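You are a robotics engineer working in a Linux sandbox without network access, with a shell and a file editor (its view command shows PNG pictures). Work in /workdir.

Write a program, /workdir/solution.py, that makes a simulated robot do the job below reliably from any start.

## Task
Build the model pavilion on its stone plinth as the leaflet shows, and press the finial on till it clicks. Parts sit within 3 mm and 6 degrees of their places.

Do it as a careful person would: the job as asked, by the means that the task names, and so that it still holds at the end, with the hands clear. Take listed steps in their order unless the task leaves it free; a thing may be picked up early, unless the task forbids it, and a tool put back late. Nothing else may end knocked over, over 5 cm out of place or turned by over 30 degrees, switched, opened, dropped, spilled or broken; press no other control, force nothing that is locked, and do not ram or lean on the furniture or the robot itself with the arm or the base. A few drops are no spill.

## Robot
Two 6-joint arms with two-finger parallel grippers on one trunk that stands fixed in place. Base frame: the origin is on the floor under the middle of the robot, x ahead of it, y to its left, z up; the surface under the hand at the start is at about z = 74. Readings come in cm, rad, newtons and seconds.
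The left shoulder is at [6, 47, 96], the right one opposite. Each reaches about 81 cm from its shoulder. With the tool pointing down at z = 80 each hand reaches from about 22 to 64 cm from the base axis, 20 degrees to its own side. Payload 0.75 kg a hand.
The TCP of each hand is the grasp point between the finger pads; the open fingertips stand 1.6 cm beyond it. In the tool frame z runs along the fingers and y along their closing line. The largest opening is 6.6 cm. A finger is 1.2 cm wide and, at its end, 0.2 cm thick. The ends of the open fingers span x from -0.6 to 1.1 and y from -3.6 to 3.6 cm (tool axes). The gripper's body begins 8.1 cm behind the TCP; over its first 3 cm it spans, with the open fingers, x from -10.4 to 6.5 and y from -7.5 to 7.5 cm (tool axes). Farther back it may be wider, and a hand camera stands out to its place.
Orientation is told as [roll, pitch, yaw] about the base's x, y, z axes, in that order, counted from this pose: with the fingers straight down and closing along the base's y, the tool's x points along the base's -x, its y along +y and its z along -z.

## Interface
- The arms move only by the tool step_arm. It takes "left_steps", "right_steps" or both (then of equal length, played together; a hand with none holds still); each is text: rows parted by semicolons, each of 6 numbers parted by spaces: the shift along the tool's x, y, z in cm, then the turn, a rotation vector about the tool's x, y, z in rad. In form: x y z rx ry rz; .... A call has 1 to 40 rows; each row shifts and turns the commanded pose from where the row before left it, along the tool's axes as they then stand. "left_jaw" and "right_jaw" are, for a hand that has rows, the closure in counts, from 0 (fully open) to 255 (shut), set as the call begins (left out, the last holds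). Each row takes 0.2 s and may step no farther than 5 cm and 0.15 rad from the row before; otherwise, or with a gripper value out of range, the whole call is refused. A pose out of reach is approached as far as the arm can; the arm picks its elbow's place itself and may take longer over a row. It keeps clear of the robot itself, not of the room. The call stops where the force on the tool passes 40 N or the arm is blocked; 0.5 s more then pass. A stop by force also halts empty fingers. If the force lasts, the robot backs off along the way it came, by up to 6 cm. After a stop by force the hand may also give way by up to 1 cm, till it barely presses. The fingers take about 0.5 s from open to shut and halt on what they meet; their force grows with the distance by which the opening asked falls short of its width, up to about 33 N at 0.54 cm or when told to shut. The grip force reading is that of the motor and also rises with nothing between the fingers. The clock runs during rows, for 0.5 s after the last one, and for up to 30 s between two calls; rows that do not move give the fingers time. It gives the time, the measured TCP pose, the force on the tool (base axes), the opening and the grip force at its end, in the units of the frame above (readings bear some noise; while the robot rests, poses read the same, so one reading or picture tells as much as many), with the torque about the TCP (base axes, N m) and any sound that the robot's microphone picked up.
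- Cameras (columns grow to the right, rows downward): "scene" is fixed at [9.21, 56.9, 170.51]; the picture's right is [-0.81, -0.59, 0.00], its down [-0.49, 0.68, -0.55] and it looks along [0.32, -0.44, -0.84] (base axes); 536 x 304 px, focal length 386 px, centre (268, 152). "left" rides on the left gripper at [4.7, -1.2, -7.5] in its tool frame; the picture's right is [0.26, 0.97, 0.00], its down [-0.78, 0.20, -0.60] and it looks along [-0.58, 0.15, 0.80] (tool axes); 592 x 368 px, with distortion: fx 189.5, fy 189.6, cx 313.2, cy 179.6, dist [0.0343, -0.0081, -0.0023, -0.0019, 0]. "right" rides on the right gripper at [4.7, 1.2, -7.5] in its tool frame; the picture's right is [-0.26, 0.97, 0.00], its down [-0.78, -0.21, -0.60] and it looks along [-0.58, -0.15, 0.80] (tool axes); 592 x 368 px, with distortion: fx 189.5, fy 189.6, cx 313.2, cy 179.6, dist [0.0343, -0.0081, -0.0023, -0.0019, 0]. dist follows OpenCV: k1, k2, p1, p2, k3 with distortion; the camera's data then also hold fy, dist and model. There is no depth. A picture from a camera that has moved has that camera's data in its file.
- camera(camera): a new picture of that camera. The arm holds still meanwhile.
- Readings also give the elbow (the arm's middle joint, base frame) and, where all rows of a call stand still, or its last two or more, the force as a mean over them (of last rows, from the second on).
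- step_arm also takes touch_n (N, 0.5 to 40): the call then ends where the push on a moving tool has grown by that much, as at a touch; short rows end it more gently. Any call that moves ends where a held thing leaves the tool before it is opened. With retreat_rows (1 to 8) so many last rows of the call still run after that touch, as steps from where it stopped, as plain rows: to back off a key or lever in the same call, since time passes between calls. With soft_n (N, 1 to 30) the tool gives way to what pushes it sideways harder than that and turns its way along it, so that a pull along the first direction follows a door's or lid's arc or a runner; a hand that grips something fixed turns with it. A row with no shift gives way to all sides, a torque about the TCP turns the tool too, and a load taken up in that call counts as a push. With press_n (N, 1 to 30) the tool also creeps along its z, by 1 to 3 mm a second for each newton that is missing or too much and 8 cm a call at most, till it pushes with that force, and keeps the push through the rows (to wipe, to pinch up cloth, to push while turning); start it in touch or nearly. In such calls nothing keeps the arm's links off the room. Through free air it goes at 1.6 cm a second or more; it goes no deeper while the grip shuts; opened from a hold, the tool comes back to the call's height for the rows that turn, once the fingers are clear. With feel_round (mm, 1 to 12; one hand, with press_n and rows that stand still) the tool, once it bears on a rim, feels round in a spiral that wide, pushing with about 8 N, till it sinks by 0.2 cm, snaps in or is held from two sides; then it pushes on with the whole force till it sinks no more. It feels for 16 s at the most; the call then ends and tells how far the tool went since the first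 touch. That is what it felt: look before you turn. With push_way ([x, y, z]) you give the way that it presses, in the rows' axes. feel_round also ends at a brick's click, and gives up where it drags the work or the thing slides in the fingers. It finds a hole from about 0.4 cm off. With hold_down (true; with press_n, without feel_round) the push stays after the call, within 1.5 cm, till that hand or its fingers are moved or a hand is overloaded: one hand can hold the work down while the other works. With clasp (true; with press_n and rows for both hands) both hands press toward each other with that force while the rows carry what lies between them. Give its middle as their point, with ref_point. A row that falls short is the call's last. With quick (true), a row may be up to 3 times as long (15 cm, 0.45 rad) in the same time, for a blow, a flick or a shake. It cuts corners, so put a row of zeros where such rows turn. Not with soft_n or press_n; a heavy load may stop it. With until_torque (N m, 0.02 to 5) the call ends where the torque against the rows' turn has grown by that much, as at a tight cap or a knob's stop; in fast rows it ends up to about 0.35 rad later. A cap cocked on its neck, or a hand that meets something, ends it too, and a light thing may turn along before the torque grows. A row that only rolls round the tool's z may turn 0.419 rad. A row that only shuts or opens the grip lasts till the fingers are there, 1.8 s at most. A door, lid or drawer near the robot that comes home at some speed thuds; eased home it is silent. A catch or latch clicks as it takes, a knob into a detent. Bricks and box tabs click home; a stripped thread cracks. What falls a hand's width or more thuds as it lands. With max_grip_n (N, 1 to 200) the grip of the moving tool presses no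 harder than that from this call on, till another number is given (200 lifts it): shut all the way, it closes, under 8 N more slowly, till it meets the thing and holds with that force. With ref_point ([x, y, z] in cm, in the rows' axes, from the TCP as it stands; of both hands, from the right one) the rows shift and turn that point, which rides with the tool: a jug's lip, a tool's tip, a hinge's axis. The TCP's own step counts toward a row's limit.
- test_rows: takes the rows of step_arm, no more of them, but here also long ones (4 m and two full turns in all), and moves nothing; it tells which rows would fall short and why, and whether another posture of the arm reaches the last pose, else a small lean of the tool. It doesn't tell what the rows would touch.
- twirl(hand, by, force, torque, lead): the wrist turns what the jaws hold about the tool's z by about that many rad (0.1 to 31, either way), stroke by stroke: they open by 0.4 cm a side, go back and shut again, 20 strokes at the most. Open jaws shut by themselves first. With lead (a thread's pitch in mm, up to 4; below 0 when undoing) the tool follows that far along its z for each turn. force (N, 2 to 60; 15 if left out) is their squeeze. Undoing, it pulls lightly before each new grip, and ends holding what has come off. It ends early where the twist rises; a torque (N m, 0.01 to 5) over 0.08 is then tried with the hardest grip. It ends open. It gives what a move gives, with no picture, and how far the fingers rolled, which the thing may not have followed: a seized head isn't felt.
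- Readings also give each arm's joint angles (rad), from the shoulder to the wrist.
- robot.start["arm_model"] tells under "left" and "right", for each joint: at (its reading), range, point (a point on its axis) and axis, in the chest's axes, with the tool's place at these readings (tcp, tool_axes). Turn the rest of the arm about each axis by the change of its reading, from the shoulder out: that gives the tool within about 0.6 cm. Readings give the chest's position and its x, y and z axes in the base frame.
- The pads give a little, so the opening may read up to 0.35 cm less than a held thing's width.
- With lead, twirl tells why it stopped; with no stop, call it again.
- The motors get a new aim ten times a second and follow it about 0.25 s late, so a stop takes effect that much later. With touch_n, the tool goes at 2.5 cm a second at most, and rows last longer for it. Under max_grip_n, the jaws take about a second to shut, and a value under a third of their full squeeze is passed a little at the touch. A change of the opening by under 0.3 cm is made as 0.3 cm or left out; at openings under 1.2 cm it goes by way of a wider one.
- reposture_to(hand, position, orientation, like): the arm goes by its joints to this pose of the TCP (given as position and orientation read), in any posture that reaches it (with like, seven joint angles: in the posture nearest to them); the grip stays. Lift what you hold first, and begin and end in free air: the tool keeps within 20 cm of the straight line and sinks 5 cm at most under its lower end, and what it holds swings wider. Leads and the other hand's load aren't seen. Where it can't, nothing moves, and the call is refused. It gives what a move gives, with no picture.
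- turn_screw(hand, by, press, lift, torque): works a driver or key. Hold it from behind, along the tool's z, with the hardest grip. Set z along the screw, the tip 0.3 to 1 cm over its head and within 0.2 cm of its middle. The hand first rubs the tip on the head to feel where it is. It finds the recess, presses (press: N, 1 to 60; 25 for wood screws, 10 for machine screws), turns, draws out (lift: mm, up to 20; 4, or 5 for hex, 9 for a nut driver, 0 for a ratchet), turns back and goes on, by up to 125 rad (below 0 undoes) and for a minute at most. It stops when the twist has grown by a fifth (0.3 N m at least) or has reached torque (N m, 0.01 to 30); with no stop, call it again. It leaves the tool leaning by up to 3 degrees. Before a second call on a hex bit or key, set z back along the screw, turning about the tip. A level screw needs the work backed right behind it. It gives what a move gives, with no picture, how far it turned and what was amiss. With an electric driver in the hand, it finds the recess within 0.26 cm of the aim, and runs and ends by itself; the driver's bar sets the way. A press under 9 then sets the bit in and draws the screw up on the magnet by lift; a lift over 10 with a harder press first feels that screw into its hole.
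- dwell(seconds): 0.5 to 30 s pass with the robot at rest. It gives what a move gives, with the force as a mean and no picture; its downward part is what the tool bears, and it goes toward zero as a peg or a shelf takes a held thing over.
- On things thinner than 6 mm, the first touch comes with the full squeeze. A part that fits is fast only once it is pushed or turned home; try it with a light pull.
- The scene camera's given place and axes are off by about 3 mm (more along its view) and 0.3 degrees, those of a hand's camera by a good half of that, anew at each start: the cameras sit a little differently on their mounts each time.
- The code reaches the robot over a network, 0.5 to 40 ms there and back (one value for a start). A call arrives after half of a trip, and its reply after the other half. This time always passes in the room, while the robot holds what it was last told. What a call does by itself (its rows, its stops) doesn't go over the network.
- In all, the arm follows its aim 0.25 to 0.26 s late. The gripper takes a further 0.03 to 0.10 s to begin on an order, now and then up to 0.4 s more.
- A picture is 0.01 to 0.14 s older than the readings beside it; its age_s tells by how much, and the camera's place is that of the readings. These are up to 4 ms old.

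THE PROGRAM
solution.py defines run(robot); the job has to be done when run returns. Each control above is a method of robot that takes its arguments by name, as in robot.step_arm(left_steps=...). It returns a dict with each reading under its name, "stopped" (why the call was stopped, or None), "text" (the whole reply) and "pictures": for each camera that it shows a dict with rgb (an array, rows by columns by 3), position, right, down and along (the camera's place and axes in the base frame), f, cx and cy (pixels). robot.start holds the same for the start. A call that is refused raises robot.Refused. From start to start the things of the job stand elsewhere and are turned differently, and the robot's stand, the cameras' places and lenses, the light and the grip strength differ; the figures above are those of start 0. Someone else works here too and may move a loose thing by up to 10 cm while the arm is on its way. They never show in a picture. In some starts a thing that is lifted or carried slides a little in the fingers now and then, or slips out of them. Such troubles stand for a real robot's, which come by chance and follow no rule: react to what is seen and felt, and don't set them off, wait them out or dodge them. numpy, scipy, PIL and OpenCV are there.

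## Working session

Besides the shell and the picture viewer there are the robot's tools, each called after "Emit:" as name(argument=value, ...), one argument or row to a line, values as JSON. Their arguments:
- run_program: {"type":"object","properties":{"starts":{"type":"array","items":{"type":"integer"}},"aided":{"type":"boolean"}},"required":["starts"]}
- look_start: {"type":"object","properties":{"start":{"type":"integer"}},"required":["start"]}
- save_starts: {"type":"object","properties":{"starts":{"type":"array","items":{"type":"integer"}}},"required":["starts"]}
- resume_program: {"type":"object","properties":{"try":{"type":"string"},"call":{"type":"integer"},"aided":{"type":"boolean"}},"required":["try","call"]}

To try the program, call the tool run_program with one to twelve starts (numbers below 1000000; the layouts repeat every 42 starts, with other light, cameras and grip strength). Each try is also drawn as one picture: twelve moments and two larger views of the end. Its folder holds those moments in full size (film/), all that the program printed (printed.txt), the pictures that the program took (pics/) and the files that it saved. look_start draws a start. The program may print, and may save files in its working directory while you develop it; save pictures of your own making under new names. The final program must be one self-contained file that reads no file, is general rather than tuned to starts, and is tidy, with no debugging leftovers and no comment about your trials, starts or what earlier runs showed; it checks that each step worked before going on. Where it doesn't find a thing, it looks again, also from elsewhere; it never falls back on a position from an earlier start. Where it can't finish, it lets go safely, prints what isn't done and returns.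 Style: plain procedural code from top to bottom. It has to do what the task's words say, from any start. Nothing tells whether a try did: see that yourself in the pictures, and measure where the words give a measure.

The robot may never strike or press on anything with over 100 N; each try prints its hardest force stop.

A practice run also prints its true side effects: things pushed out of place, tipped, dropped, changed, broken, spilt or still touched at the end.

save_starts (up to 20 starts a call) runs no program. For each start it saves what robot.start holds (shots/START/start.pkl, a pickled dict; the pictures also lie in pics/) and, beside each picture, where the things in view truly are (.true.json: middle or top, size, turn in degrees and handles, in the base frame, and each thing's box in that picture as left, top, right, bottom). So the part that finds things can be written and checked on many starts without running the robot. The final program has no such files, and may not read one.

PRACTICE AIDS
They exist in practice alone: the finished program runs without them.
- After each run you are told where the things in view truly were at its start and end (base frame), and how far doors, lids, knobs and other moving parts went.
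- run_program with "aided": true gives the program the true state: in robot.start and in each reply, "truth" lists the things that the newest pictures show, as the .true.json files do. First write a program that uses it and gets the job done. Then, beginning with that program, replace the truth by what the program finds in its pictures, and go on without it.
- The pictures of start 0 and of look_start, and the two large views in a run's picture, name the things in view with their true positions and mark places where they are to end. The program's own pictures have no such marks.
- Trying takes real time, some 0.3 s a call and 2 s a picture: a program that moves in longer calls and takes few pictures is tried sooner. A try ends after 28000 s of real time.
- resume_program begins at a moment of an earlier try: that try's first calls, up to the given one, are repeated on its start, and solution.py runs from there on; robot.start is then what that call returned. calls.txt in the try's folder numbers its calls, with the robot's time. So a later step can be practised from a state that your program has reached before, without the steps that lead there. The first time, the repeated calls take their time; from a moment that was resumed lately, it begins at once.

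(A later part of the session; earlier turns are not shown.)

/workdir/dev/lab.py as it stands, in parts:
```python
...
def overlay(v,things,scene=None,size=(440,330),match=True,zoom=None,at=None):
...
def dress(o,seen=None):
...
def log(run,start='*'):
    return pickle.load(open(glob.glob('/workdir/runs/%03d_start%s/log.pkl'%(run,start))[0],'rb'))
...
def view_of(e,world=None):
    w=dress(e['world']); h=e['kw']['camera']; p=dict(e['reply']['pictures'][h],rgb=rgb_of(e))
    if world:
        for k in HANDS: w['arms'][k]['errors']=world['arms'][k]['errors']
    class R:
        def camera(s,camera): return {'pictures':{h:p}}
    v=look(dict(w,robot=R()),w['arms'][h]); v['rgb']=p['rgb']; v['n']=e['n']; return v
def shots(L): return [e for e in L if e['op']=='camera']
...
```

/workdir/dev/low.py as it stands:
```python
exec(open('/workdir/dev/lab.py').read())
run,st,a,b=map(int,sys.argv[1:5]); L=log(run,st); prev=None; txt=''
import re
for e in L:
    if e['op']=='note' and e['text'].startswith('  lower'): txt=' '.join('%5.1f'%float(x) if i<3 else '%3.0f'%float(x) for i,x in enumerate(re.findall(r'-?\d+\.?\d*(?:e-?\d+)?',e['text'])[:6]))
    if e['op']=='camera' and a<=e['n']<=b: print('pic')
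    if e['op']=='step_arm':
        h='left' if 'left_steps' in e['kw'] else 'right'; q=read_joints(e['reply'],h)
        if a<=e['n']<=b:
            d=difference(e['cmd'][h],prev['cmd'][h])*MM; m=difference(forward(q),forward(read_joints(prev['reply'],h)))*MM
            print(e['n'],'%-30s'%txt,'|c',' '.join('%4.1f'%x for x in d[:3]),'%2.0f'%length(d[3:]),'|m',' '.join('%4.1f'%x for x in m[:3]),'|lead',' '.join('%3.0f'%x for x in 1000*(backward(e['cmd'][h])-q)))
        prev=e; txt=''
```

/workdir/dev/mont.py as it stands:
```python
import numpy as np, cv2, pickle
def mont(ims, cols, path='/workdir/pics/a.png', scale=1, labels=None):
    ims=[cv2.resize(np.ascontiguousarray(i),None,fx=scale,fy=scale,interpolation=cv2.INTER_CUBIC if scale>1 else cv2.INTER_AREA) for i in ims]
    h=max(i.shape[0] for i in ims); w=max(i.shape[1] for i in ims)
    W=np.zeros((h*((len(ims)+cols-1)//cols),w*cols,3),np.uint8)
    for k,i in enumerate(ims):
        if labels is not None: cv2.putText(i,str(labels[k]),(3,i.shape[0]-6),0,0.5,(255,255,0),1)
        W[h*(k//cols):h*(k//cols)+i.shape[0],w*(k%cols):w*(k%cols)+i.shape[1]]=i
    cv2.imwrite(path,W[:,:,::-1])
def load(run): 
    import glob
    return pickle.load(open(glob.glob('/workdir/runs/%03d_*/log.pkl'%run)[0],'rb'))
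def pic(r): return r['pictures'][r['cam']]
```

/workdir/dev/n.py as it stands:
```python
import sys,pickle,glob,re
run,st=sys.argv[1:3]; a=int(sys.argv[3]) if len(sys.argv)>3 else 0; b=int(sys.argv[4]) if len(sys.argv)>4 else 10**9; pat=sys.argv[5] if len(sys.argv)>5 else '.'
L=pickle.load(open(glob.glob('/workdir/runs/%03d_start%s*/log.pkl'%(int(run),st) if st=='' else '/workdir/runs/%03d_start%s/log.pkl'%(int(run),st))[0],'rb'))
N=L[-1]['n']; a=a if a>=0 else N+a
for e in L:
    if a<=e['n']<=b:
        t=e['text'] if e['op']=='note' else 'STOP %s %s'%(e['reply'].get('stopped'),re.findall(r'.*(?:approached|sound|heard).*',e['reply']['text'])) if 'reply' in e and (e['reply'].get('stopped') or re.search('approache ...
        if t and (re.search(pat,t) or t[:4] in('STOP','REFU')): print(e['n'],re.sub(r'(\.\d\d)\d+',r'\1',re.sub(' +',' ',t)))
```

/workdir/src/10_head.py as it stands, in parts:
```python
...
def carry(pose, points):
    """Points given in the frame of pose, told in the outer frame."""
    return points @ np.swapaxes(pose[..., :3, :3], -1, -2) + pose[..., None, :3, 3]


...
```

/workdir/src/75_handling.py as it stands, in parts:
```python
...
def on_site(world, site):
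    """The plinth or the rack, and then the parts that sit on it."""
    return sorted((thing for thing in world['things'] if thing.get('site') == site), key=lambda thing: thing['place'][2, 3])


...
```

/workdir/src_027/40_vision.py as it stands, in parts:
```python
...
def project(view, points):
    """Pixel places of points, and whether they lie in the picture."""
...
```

View /workdir/runs/028_start14/film.png

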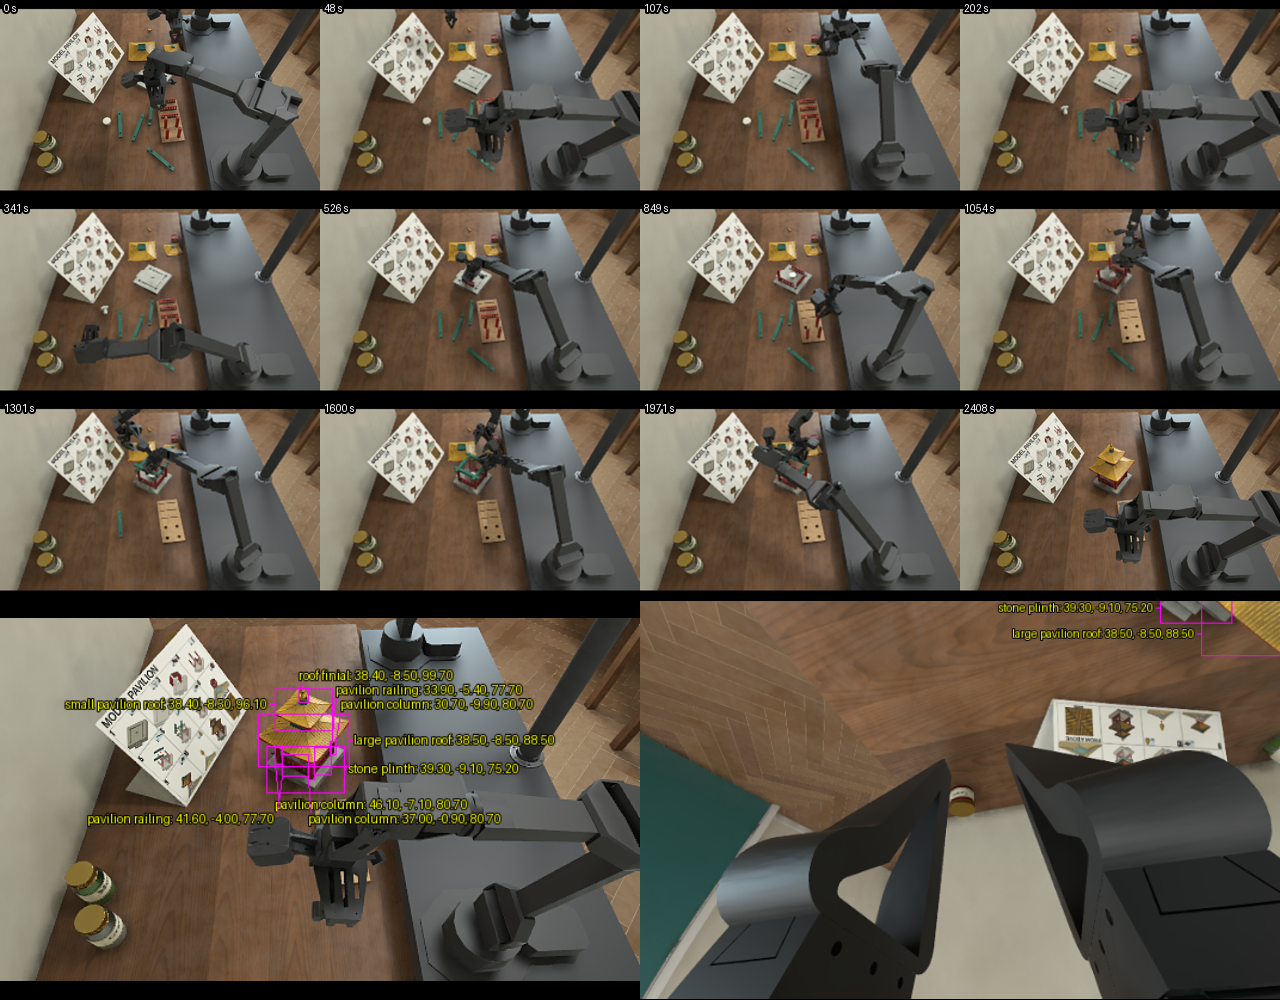

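```bash
cd /workdir/dev; cat > z.py <<'E'
"""z.py run:start [raw] n...: both views of the sight that ended at call n, zoomed on both ends of the held beam"""
exec(open('/workdir/dev/lab.py').read())
ims=[]; lab=[]; raw=False
for a in sys.argv[1:]:
    if ':' in a: L=log(*map(int,a.split(':'))); continue
    if a=='raw': raw=not raw; continue
    n=int(a); m=[e for e in L if e['op']=='fit' and e['n']==n][0]; w=dress(m['world']); part=w['things'][m['part']]
    for e in [e for e in shots(L) if n-1<=e['n']<=n]:
        v=view_of(dict(e,world=w))
        for x in (-5.5,5.5):
            at=carry(part['pose'],np.array([[x+a,b,c] for a in(-1.6,1.6) for b in(-1.6,1.6) for c in(0,2.3)]))
            ims.append(overlay(v,[] if raw else [part]+on_site(w,'plinth'),w['things'],(380,330),at=at,zoom=min(9,300/np.ptp(project(v,at)[0],axis=0).max()*1.2))); lab.append('%d %s %d'%(n,v['hand'][0],x))
mont(ims,4,labels=lab)
E
python3 z.py 28:14 466 735 raw 735; python3 n.py 28 14 400 800 'measure' | cut -d'>' -f2 | tr '\n' ' '
```

```text
 [0.83 0.89 0.79] 2.5s  [0.75 0.86 0.79] 2.5s  [0.78 0.86 0.78] 2.6s  [0.78 0.79 0.8 ] 2.3s  [0.72 0.74 0.8 ] 2.6s  [0.75 0.75 0.8 ] 2.6s  [0.76 0.85 0.79] 2.6s  [0.74 0.8 0.8 ] 2.5s  [0.79 0.75 0.79] 2.2s  [0.8 0.87 0.8 ] 2.1s  [0.73 0.74 0.79] 2.2s  [0.72 0.86 0.79] 2.2s  [0.79 0.77 0.8 ] 2.1s  [0.41 1. ] 0.3s  [0.75 1. 1. ] 0.2s  [0.88 1. ] 0.1s  [0.75 0.66 0.91] 3.1s  [0.74 0.66 0.9 ] 2.9s  [0.76 0.65 0.92] 2.9s  [0.81 0.64 0.9 ] 3.3s  [0.76 0.67 0.91] 2.0s  [0.83 0.64 0.89] 3.3s  [0.85 0.66 0.9 ] 2.8s  [0.82 0.67 0.91] 1.9s  [0.85 0.67 0.9 ] 2.0s  [0.86 0.59 0.56] 6.0s  [0.86 0.61 0.58] 6.2s  [0.81 0.69 0.86] 2.3s  [0.8 0.67 0.9 ] 2.3s  [0.86 0.73 0.89] 2.3s  [0.86 0.64 0.86] 3.8s  [0.85 0.69 0.89] 2.4s  [0.87 0.64 0.88] 3.4s  [0.87 0.64 0.87] 3.9s  [0.91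 0.69 0.85] 2.3s  [0.86 0.69 0.88] 2.2s  [0.87 0.67 0.85] 1.4s  [0.83 0.66 0.86] 2.4s  [0.84 0.7 0.85] 1.9s 
```

View /workdir/pics/a.png

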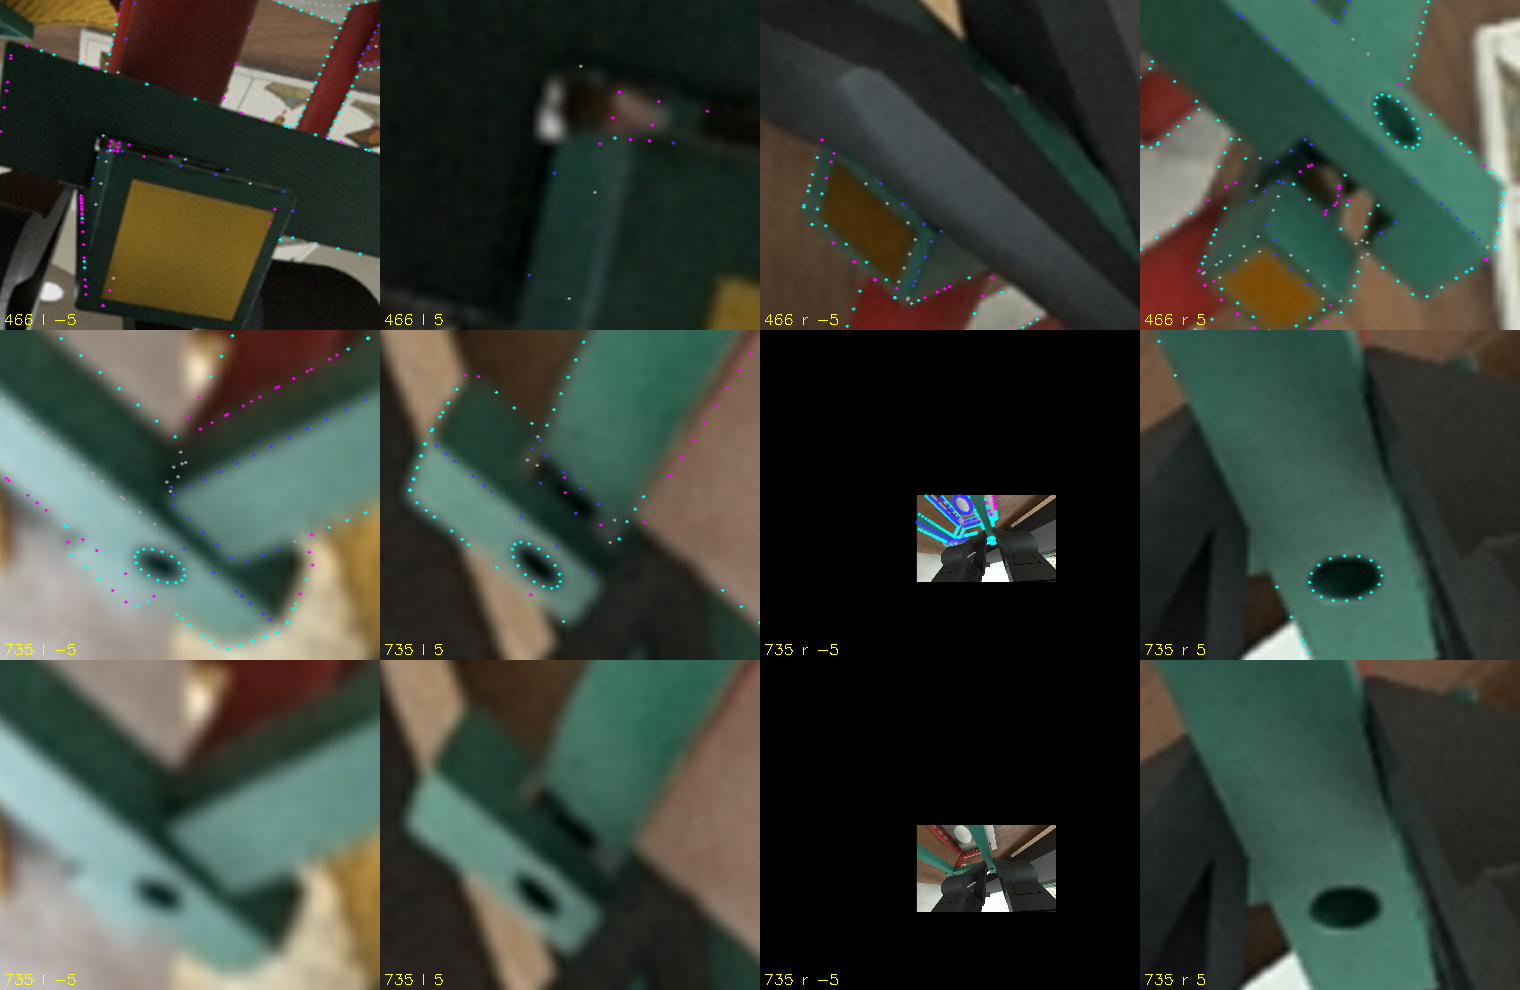

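```bash
cd /workdir/dev; python3 att.py 27 upper 0 | tail -8 | cut -c1-110; cat > wv.py <<'E'
"""wv.py run start from to [every]: the watcher's pictures, zoomed on the frame"""
exec(open('/workdir/dev/lab.py').read())
run,st,a,b=map(int,sys.argv[1:5]); ev=int(sys.argv[5]) if len(sys.argv)>5 else 1; L=log(run,st); ims=[];lab=[]
for e in shots(L):
    if a<=e['n']<=b and not e['world']['arms'][e['kw']['camera']]['held'] and any(x['held'] for x in e['world']['arms'].values()):
        v=view_of(e); w=e['world']
        ims.append(overlay(v,[],w['things'],(300,250),at=carry(w['plinth']['pose'],np.array([[x,y,z] for x in(-7,7) for y in(-7,7) for z in(3,13.)])))); lab.append(str(e['n']))
mont(ims[::ev],5,labels=lab[::ev])
E
python3 wv.py 27 0 770 1300 2
```

```text
 0 1036-1068 vx pad   0.1   0.4 z   0.9  -0.0  -0.5 |  0.68  0.55  0.50 |  -0.3  -4.5   4.4   -14    -3   -27
 0 1114-1153 x  pad   0.0   0.6 z  -0.6  -0.0  -0.8 |  0.76  0.62  0.71 |   3.1   0.8  12.0   -23    -4    51
 0 1160-1205 x  pad   0.0   0.6 z  -0.6   0.0  -0.8 |  0.70  0.71  0.41 |  -1.7  -4.8  11.6   -37    66    33
 0 1210-1249 x  pad   0.0   0.7 z  -0.6  -0.0  -0.8 |  0.68  0.70  0.49 |  -0.1  -3.4   9.1   -18    63    33
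 0 1259-1311 vv pad  -0.1   3.5 z  -0.5   0.1  -0.9 |  0.72  0.63  0.62 |  -2.1   4.8   1.8   -95   142    30
 0 1317-1350 vx pad   0.1   3.5 z  -0.4   0.0  -0.9 |  0.57  0.65  0.44 |   0.4  -3.8   6.2    19   140    -7
 0 1355-1376 x  pad   0.2   3.5 z  -0.4   0.0  -0.9 |  0.74  0.71  0.67 |  -2.6   5.0   6.4    10    51    52
 0 1385-1437 vv pad   0.6   4.3 z  -0.5   0.1  -0.9 |  0.64  0.56  0.73 |  -1.4   4.5   4.7     9    14     4
```

View /workdir/pics/a.png

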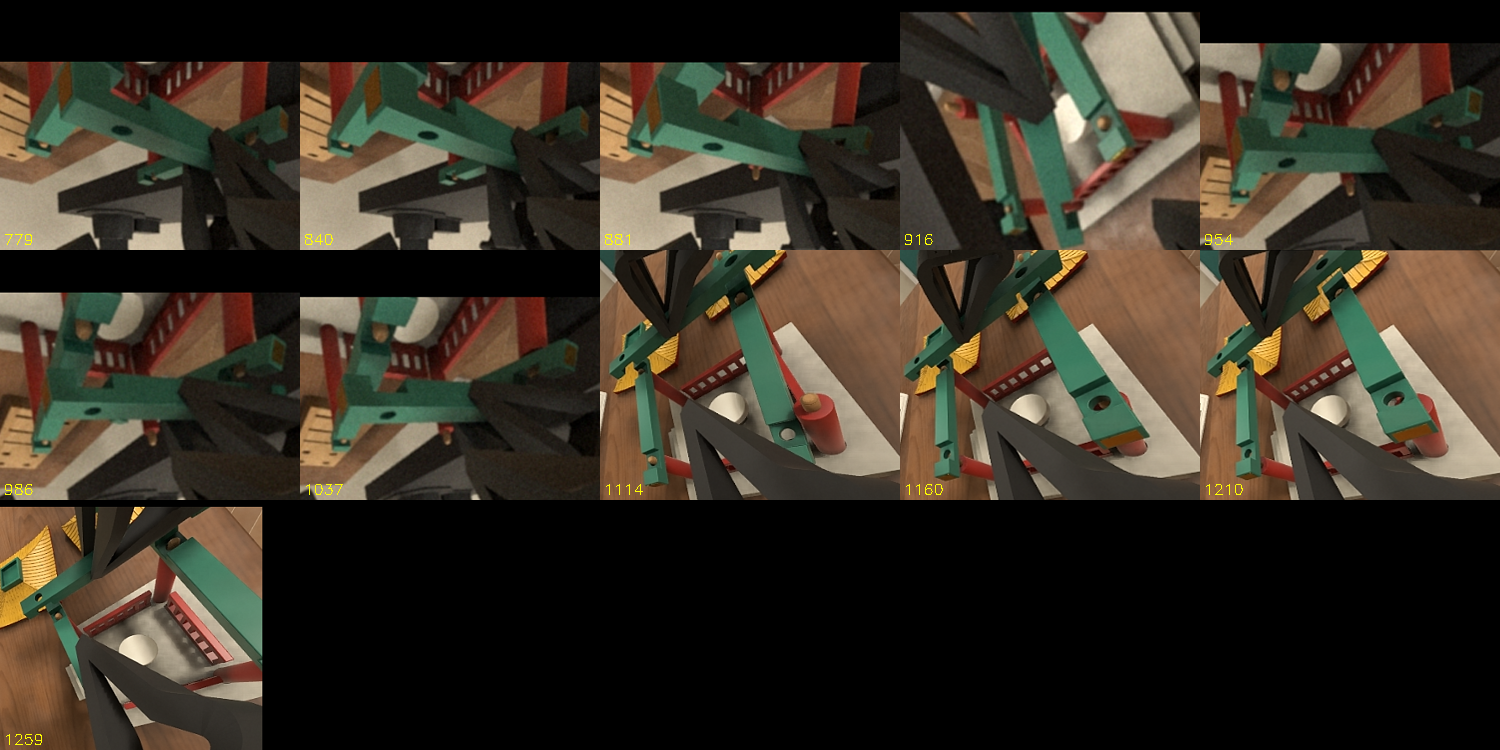

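```bash
cd /workdir/dev; python3 low.py 28 14 721 762;  python3 low.py 28 14 802 831; python3 low.py 28 14 405 436
```

```text
721                                |c -0.9 -2.1 -1.3  3 |m  0.7  0.6  0.0 |lead  -3 -13  -0   2  -2   2
722  -0.3  -0.0  -9.3  -2   8  -4  |c  1.4 -1.0  1.6  0 |m  0.1 -0.3 -0.0 |lead  -6 -14  -5   1   5  -1
723  -0.1   0.9  -9.2   1   6  -3  |c -2.4  1.7  1.6  0 |m -0.6 -0.4  0.0 |lead   0 -18  -4   1   1   5
724   0.2   0.8  -9.2   1   6  -1  |c  3.3 -0.2 -4.3  0 |m  0.6  0.3 -1.0 |lead  -5  -7 -10   2   0  -4
725  -0.1   0.0  -9.3  -4   7  -1  |c -1.2 -0.3  3.3  0 |m  0.0  0.0 -0.1 |lead  -4 -17  -7   2   4  -0
726   0.2   0.7  -8.2  -2   6   1  |c -4.4 -0.2 -2.0  0 |m -0.2 -0.4 -1.3 |lead   4 -21   3   2   1   3
727   0.2   0.6  -8.1  -4   6   1  |c  1.5 -1.7 -4.0  0 |m  0.1  0.5 -0.2 |lead  -2 -14   6   1  -1  -7
728   0.3   0.3  -6.8  -0   6   4  |c -1.9  0.8 -1.4  0 |m -0.4  0.2 -0.2 |lead   3 -12   6  -2   0  -2
729   0.1   0.9  -6.6   5   6   7  |c  2.4 -2.8 -3.5  0 |m -0.2  0.3 -0.1 |lead  -6  -7  10  -2  -4  -9
730  -0.4   0.9  -6.4   9   8   9  |c  1.2  5.0  8.7 19 |m -0.5  0.1  0.4 |lead  -2 -17  -4   1  -1  -1
pic
pic
733                                |c -0.9  2.0  2.6 19 |m -0.8  0.4  3.3 |lead   1  -9 -14  -2   5   6
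pic
pic
736                                |c  0.1 -1.9 -1.2  3 |m  0.0  0.0  0.0 |lead  -2 -13  -4  -0  -3   3
737   0.2  -0.8 -10.1   1   2  -5  |c  0.2  0.5 -1.7  0 |m  0.8  0.4 -0.2 |lead  -2  -8  -6   0   1   2
738   0.2  -0.8 -10.1   1   2  -5  |c -0.8  2.0 -0.8  0 |m  0.2 -0.2 -1.7 |lead   4  -8  -9   0  -1   6
739   0.6   0.1  -9.8   7  -0  -3  |c -1.3  0.0  2.0  0 |m  0.0  0.0  0.0 |lead   6 -14  -7  -0   2  10
740   0.9   0.0  -8.1   3   1  -2  |c  0.1  0.6  0.4  0 |m -1.0  0.5 -0.2 |lead   4 -13 -11  -1   5   7
741   0.9   0.0  -8.1   3   1  -2  |c  1.8 -0.3 -4.2  0 |m  0.5  0.4 -0.2 |lead   1  -5  -9   0  -3   1
742  -0.2  -0.2  -7.9   2   1  -0  |c  1.7 -1.0 -0.7  0 |m -0.0  0.2  0.0 |lead  -4  -2 -11  -0  -0  -3
743  -0.1   0.5  -7.7   3   1  -0  |c  0.2  0.1 -0.9  0 |m  0.3  0.3 -0.1 |lead  -4  -0 -11  -1  -0  -3
744  -0.2   0.7  -7.7   5   1  -1  |c -1.2 -0.3  5.5  7 |m -0.5 -0.6  0.1 |lead  -1 -17  -5  -2  -4   2
pic
pic
747                                |c  5.3 -0.4  8.1 10 |m  2.3 -3.1  0.7 |lead  -4 -24 -19   4   3   2
748                                |c -4.9  4.7  1.1 12 |m -0.5  2.8  2.3 |lead   4 -22 -16   7   4   1
pic
pic
751                                |c -1.6 -4.5 -7.8 25 |m -1.8 -0.1  0.4 |lead  -0 -11  -6   1  -0   1
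752   0.5   1.2 -10.5   4   1   4  |c  2.3 -1.4 -3.6  0 |m  0.3 -1.0 -2.8 |lead  -5 -10  -5   5  -6  -8
753  -1.0  -0.1 -11.0  -3   8   2  |c -0.1  4.3  4.6  0 |m  1.2  1.6  2.6 |lead   1  -8 -15   3   2   1
754  -0.2  -0.9  -8.2  -8   6   2  |c -0.4 -4.8 -0.1  0 |m -0.9 -1.1 -1.4 |lead  -6 -19  -1   4  -2  -7
755  -0.1   1.2 -10.8  -6   6   2  |c  1.8  2.8 -3.7  0 |m  0.3 -0.0 -1.2 |lead  -4  -7 -12   5  -4  -8
756  -0.2  -0.3  -9.4 -10   6   2  |c  1.0 -0.3 -1.6  0 |m  0.9  0.1 -1.2 |lead  -4  -6 -12   4  -3  -8
757   0.0  -0.1  -8.2 -11   6   4  |c -5.7  0.4  0.6  0 |m  0.3  1.2 -0.3 |lead   3 -17   4   6  -3  -2
758   0.7   0.5  -7.0  -9   6   3  |c -0.1 -1.1  5.7  0 |m -1.4 -1.2  0.1 |lead   2 -27  -1   3   4   3
759   0.3   1.8  -6.6  -3   4   4  |c  0.4 -0.4 -6.6  0 |m  0.7  0.8 -0.3 |lead   1 -16   5   4  -4  -5
760  -0.2  -0.2  -6.8  -9   6   2  |c -0.2 -0.4 -1.9  0 |m  0.2  1.0 -0.0 |lead  -0 -15  10   4  -6 -11
761  -0.1   1.1  -6.4  -3   6   6  |c  3.7  3.5  5.3 14 |m -0.4  0.0  0.2 |lead  -1 -16  -8   2  -3   1
pic
802                                |c  0.8 -0.5 -3.2  4 |m  1.2  0.6  0.1 |lead   1 -13  -8  -1  -4   3
803  -1.2  -1.1  -8.8  -9   3  -2  |c  2.5 -0.2 -1.7  0 |m  0.5 -0.4 -0.4 |lead  -2  -6 -15  -1  -3  -1
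804  -0.5   0.2  -8.9  -4  -0   1  |c -5.1  0.1 -0.4  0 |m  1.1  0.8 -0.3 |lead   7 -17   4   0  -8   4
805   0.1   0.2  -8.5  -4  -0   3  |c  0.4 -1.0  4.9  0 |m -1.1 -0.9 -0.1 |lead   4 -26  -0  -1  -2   5
806   0.6   1.6  -8.1   0  -1   5  |c -2.0 -0.1 -3.8  0 |m -0.4 -0.1 -1.2 |lead   5 -22   4   4  -4   0
807   0.2   0.1  -8.1  -6  -0   4  |c  1.3 -1.5 -4.7  0 |m  0.8  0.8 -0.2 |lead   1 -14   8   3  -7  -6
808   0.0  -0.1  -6.8  -2  -5   6  |c  2.6  2.7  4.9  0 |m -1.4 -1.0  0.2 |lead   0 -11 -16   1   4   2
809   0.2   1.2  -6.6   5  -4   8  |c  0.7  0.1 -5.5  0 |m  1.0  0.8 -0.1 |lead  -1  -1 -12   3  -2  -5
810  -0.4  -0.6  -6.8  -2  -3   4  |c -2.9 -3.7  0.0  0 |m -0.3 -0.0 -0.2 |lead  -1 -12   5   1  -3  -6
811  -0.0   0.7  -6.7   3  -5   6  |c  3.0  4.7  7.2 20 |m -0.1  0.3  0.1 |lead   0 -18 -12   1  -1   1
pic
pic
814                                |c -0.6  2.4  3.8 16 |m -0.3  0.4  3.3 |lead   3 -11 -23   2   8   4
pic
pic
817                                |c -0.4 -3.9 -2.2 12 |m  0.2 -0.3 -0.1 |lead   1 -13 -14  -5   9   1
818  -1.5   1.1  -9.8   3  -1   7  |c  2.3 -1.5  0.6  0 |m  0.3 -1.0 -0.0 |lead  -4 -11 -18  -3  12  -5
819  -1.2   0.9  -9.7   3  -3   5  |c  0.4  0.3 -2.8  0 |m  1.0  0.0 -0.2 |lead  -3  -7 -16  -2   7  -7
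820  -0.3   0.3  -9.7   1  -5   6  |c -3.6  1.5  5.2  0 |m -1.0 -0.8 -0.1 |lead   4 -19 -16   0  10   1
821   0.5   0.9  -9.5   3  -6   7  |c -1.1 -1.3 -4.3  0 |m  0.2 -0.4 -1.6 |lead   4 -18  -7   2   4  -4
822   0.2  -0.4  -9.4  -4  -7   7  |c  2.2  2.9  2.5  0 |m -0.2  0.1  1.0 |lead   5 -11 -25  -1  11   2
823   0.6  -0.6  -7.8  -1  -8   9  |c -2.9 -2.2 -3.5  0 |m -0.1  0.9 -1.6 |lead   5 -17  -6   1   5  -4
824   0.4  -0.7  -8.8  -4  -6   8  |c  4.7  0.3 -3.8  0 |m  0.1  0.2 -0.1 |lead  -2  -0 -21  -1   8  -7
825  -0.2   0.1  -7.1   1  -8   9  |c -2.6 -2.7 -1.1  0 |m  0.5  0.8 -0.1 |lead  -2  -9  -3  -1   4 -10
826  -0.3   0.4  -7.1   5  -7   7  |c  3.4  2.2  5.2  0 |m -0.7 -1.7  2.1 |lead  -4  -6 -20   1   3   1
827  -0.4   1.4  -6.9  10  -7   9  |c -5.8 -0.7 -0.5  0 |m -0.4 -0.2 -1.7 |lead   4 -18  -3   3   0   4
828   0.1  -0.8  -9.1  -1  -7  -3  |c  1.9 -1.7 -5.3  0 |m  0.3  0.5 -0.1 |lead  -1 -10   2   1  -8  -5
829  -0.1  -1.1  -7.4   1  -8  -1  |c  2.9  2.1 -1.9  0 |m  0.7  1.0 -0.2 |lead  -3   1 -11  -0  -3  -5
830  -0.2  -0.4  -7.3   4  -6   1  |c -3.4 -2.3  0.5  0 |m  0.7  0.9  0.0 |lead  -1 -11   9  -1  -5  -6
831  -0.2   0.8  -7.1   7  -6   1  |c  3.0  5.1  8.2 16 |m  0.1 -0.4  0.5 |lead   1 -14 -14   3   4  -2
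405                                |c  0.6  3.9 -19.2 36 |m -0.2  0.6 -1.7 |lead  -2 -17  -5   7  -0   2
406  -0.9  -0.4 -10.1 -15 -15  -6  |c  1.1  0.9 -0.2  0 |m -0.3 -0.1 -0.4 |lead   1 -19  -4   4   0   1
407  -0.3  -0.5  -8.7 -12 -24 -10  |c  0.6 -1.2 -3.1  0 |m -0.1  0.0 -0.1 |lead   1  -8 -12  11   2  -5
408  -0.1  -0.4  -8.3 -14 -23  -6  |c -0.7  0.0 -2.8  0 |m  0.2 -0.3 -0.4 |lead  -0  -5 -10  10   2 -12
409   0.0  -0.4  -8.2 -14 -25  -6  |c  0.0  0.1 -1.6  0 |m  0.1 -0.2 -0.5 |lead   0  -5  -9   8   0 -11
410  -0.4  -0.4  -7.7 -18 -21  -4  |c  0.9 -1.0  0.9  0 |m  0.1 -0.1 -0.0 |lead   1  -3 -16   2  -0  -3
411  -0.7  -0.2  -7.1 -17 -18  -4  |c -5.0 -0.4 -2.4  0 |m -1.8 -0.2  0.0 |lead  -4  -2 -12   2   0  -1
412  -0.8  -0.2  -7.1 -16 -19  -4  |c  5.4  3.7 -0.6  0 |m -0.1 -0.4 -0.2 |lead   7  -7  -2   7  -5  -6
413   0.5   1.3  -7.0 -11 -15  -8  |c -4.5 -1.4 -0.8  0 |m  0.4  0.5 -0.0 |lead  -3  -4  -5  -3   1  -1
414   0.3   1.5  -6.6 -11 -10  -2  |c  0.2 -0.2 -1.5  0 |m  0.2  0.2 -0.1 |lead  -3  -1  -7   1   0  -4
415   0.2   0.9  -6.6 -11  -9  -3  |c  1.1 -2.1 16.7 25 |m  0.4 -0.3  1.0 |lead  -2 -24  -8   0   1   1
pic
pic
418                                |c  1.8  3.3  7.6 15 |m -2.0  0.7  0.3 |lead   6 -41   3  13  -1  -8
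419                                |c  1.9 -0.3  3.7 10 |m  1.3 -0.2  3.8 |lead   5 -37   0  20   6 -15
pic
pic
422                                |c -2.5 -0.5 -12.1 22 |m  0.3 -0.5  1.1 |lead  -0 -16  -6  -3   5   5
423  -0.3   0.6 -11.9   9  -4   3  |c  0.9 -0.0  6.3  0 |m  0.0  0.8 -1.1 |lead   1 -27 -10 -14   3  22
424  -1.0   0.8 -12.8   9   3   5  |c  2.0 -0.3  4.2  0 |m -0.0  0.2 -1.1 |lead   4 -34 -14 -18   1  27
425  -0.4   0.1 -11.9   7  -2   5  |c -0.8  4.4 -6.6  0 |m -0.3  2.8 -3.8 |lead   3 -33  -5 -11   5  12
426  -0.2  -0.3 -11.0   2  -8   7  |c  0.2 -5.2 -3.4  0 |m  1.4 -2.1  4.2 |lead   0 -12 -22 -13   3  20
427   1.6  -2.4  -7.2  -1  -5  11  |c -5.5  0.2  1.5  0 |m -1.4 -0.4  0.5 |lead  -6 -20 -11 -16   5  22
428  -0.9  -1.2 -11.1   9   0   5  |c  1.4 -0.3 -5.5  0 |m -0.2  0.0 -0.6 |lead  -3  -8 -15  -4   5   9
429   0.0   0.1 -11.5  10   3   2  |c -0.8 -0.4 -2.4  0 |m -0.1  0.6 -3.6 |lead  -5  -7 -16   8   9  -2
430   0.2   0.3 -10.9  11   3   2  |c -0.7  1.4 -0.8  0 |m  0.0 -0.3  0.1 |lead  -5 -11  -6  12   9 -10
431   0.8  -0.1  -7.6   8  -5  -0  |c  1.2 -1.7 -1.3  0 |m  0.3  0.0 -1.2 |lead  -4  -6 -16   7   5  -3
432   0.5   0.1  -7.6   7  -2  -0  |c  0.1  0.1 -1.4  0 |m  0.3 -0.5  0.0 |lead  -4  -6 -13   9   5  -5
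433   0.3  -0.0  -6.4   7  -2  -1  |c -0.6 -0.2 -1.3  0 |m -0.0 -0.3 -0.2 |lead  -5  -4 -14   2   6  -6
434  -0.3   0.2  -6.3   7   0  -1  |c -0.3  0.1 -0.9  0 |m  0.2 -0.1  0.1 |lead  -5  -4 -12   4   5  -6
435  -0.5   0.3  -6.0   3   4   3  |c  2.9  0.5 10.0  8 |m  0.3  0.4 -0.1 |lead  -2 -20 -13  -2   4   1
pic
```

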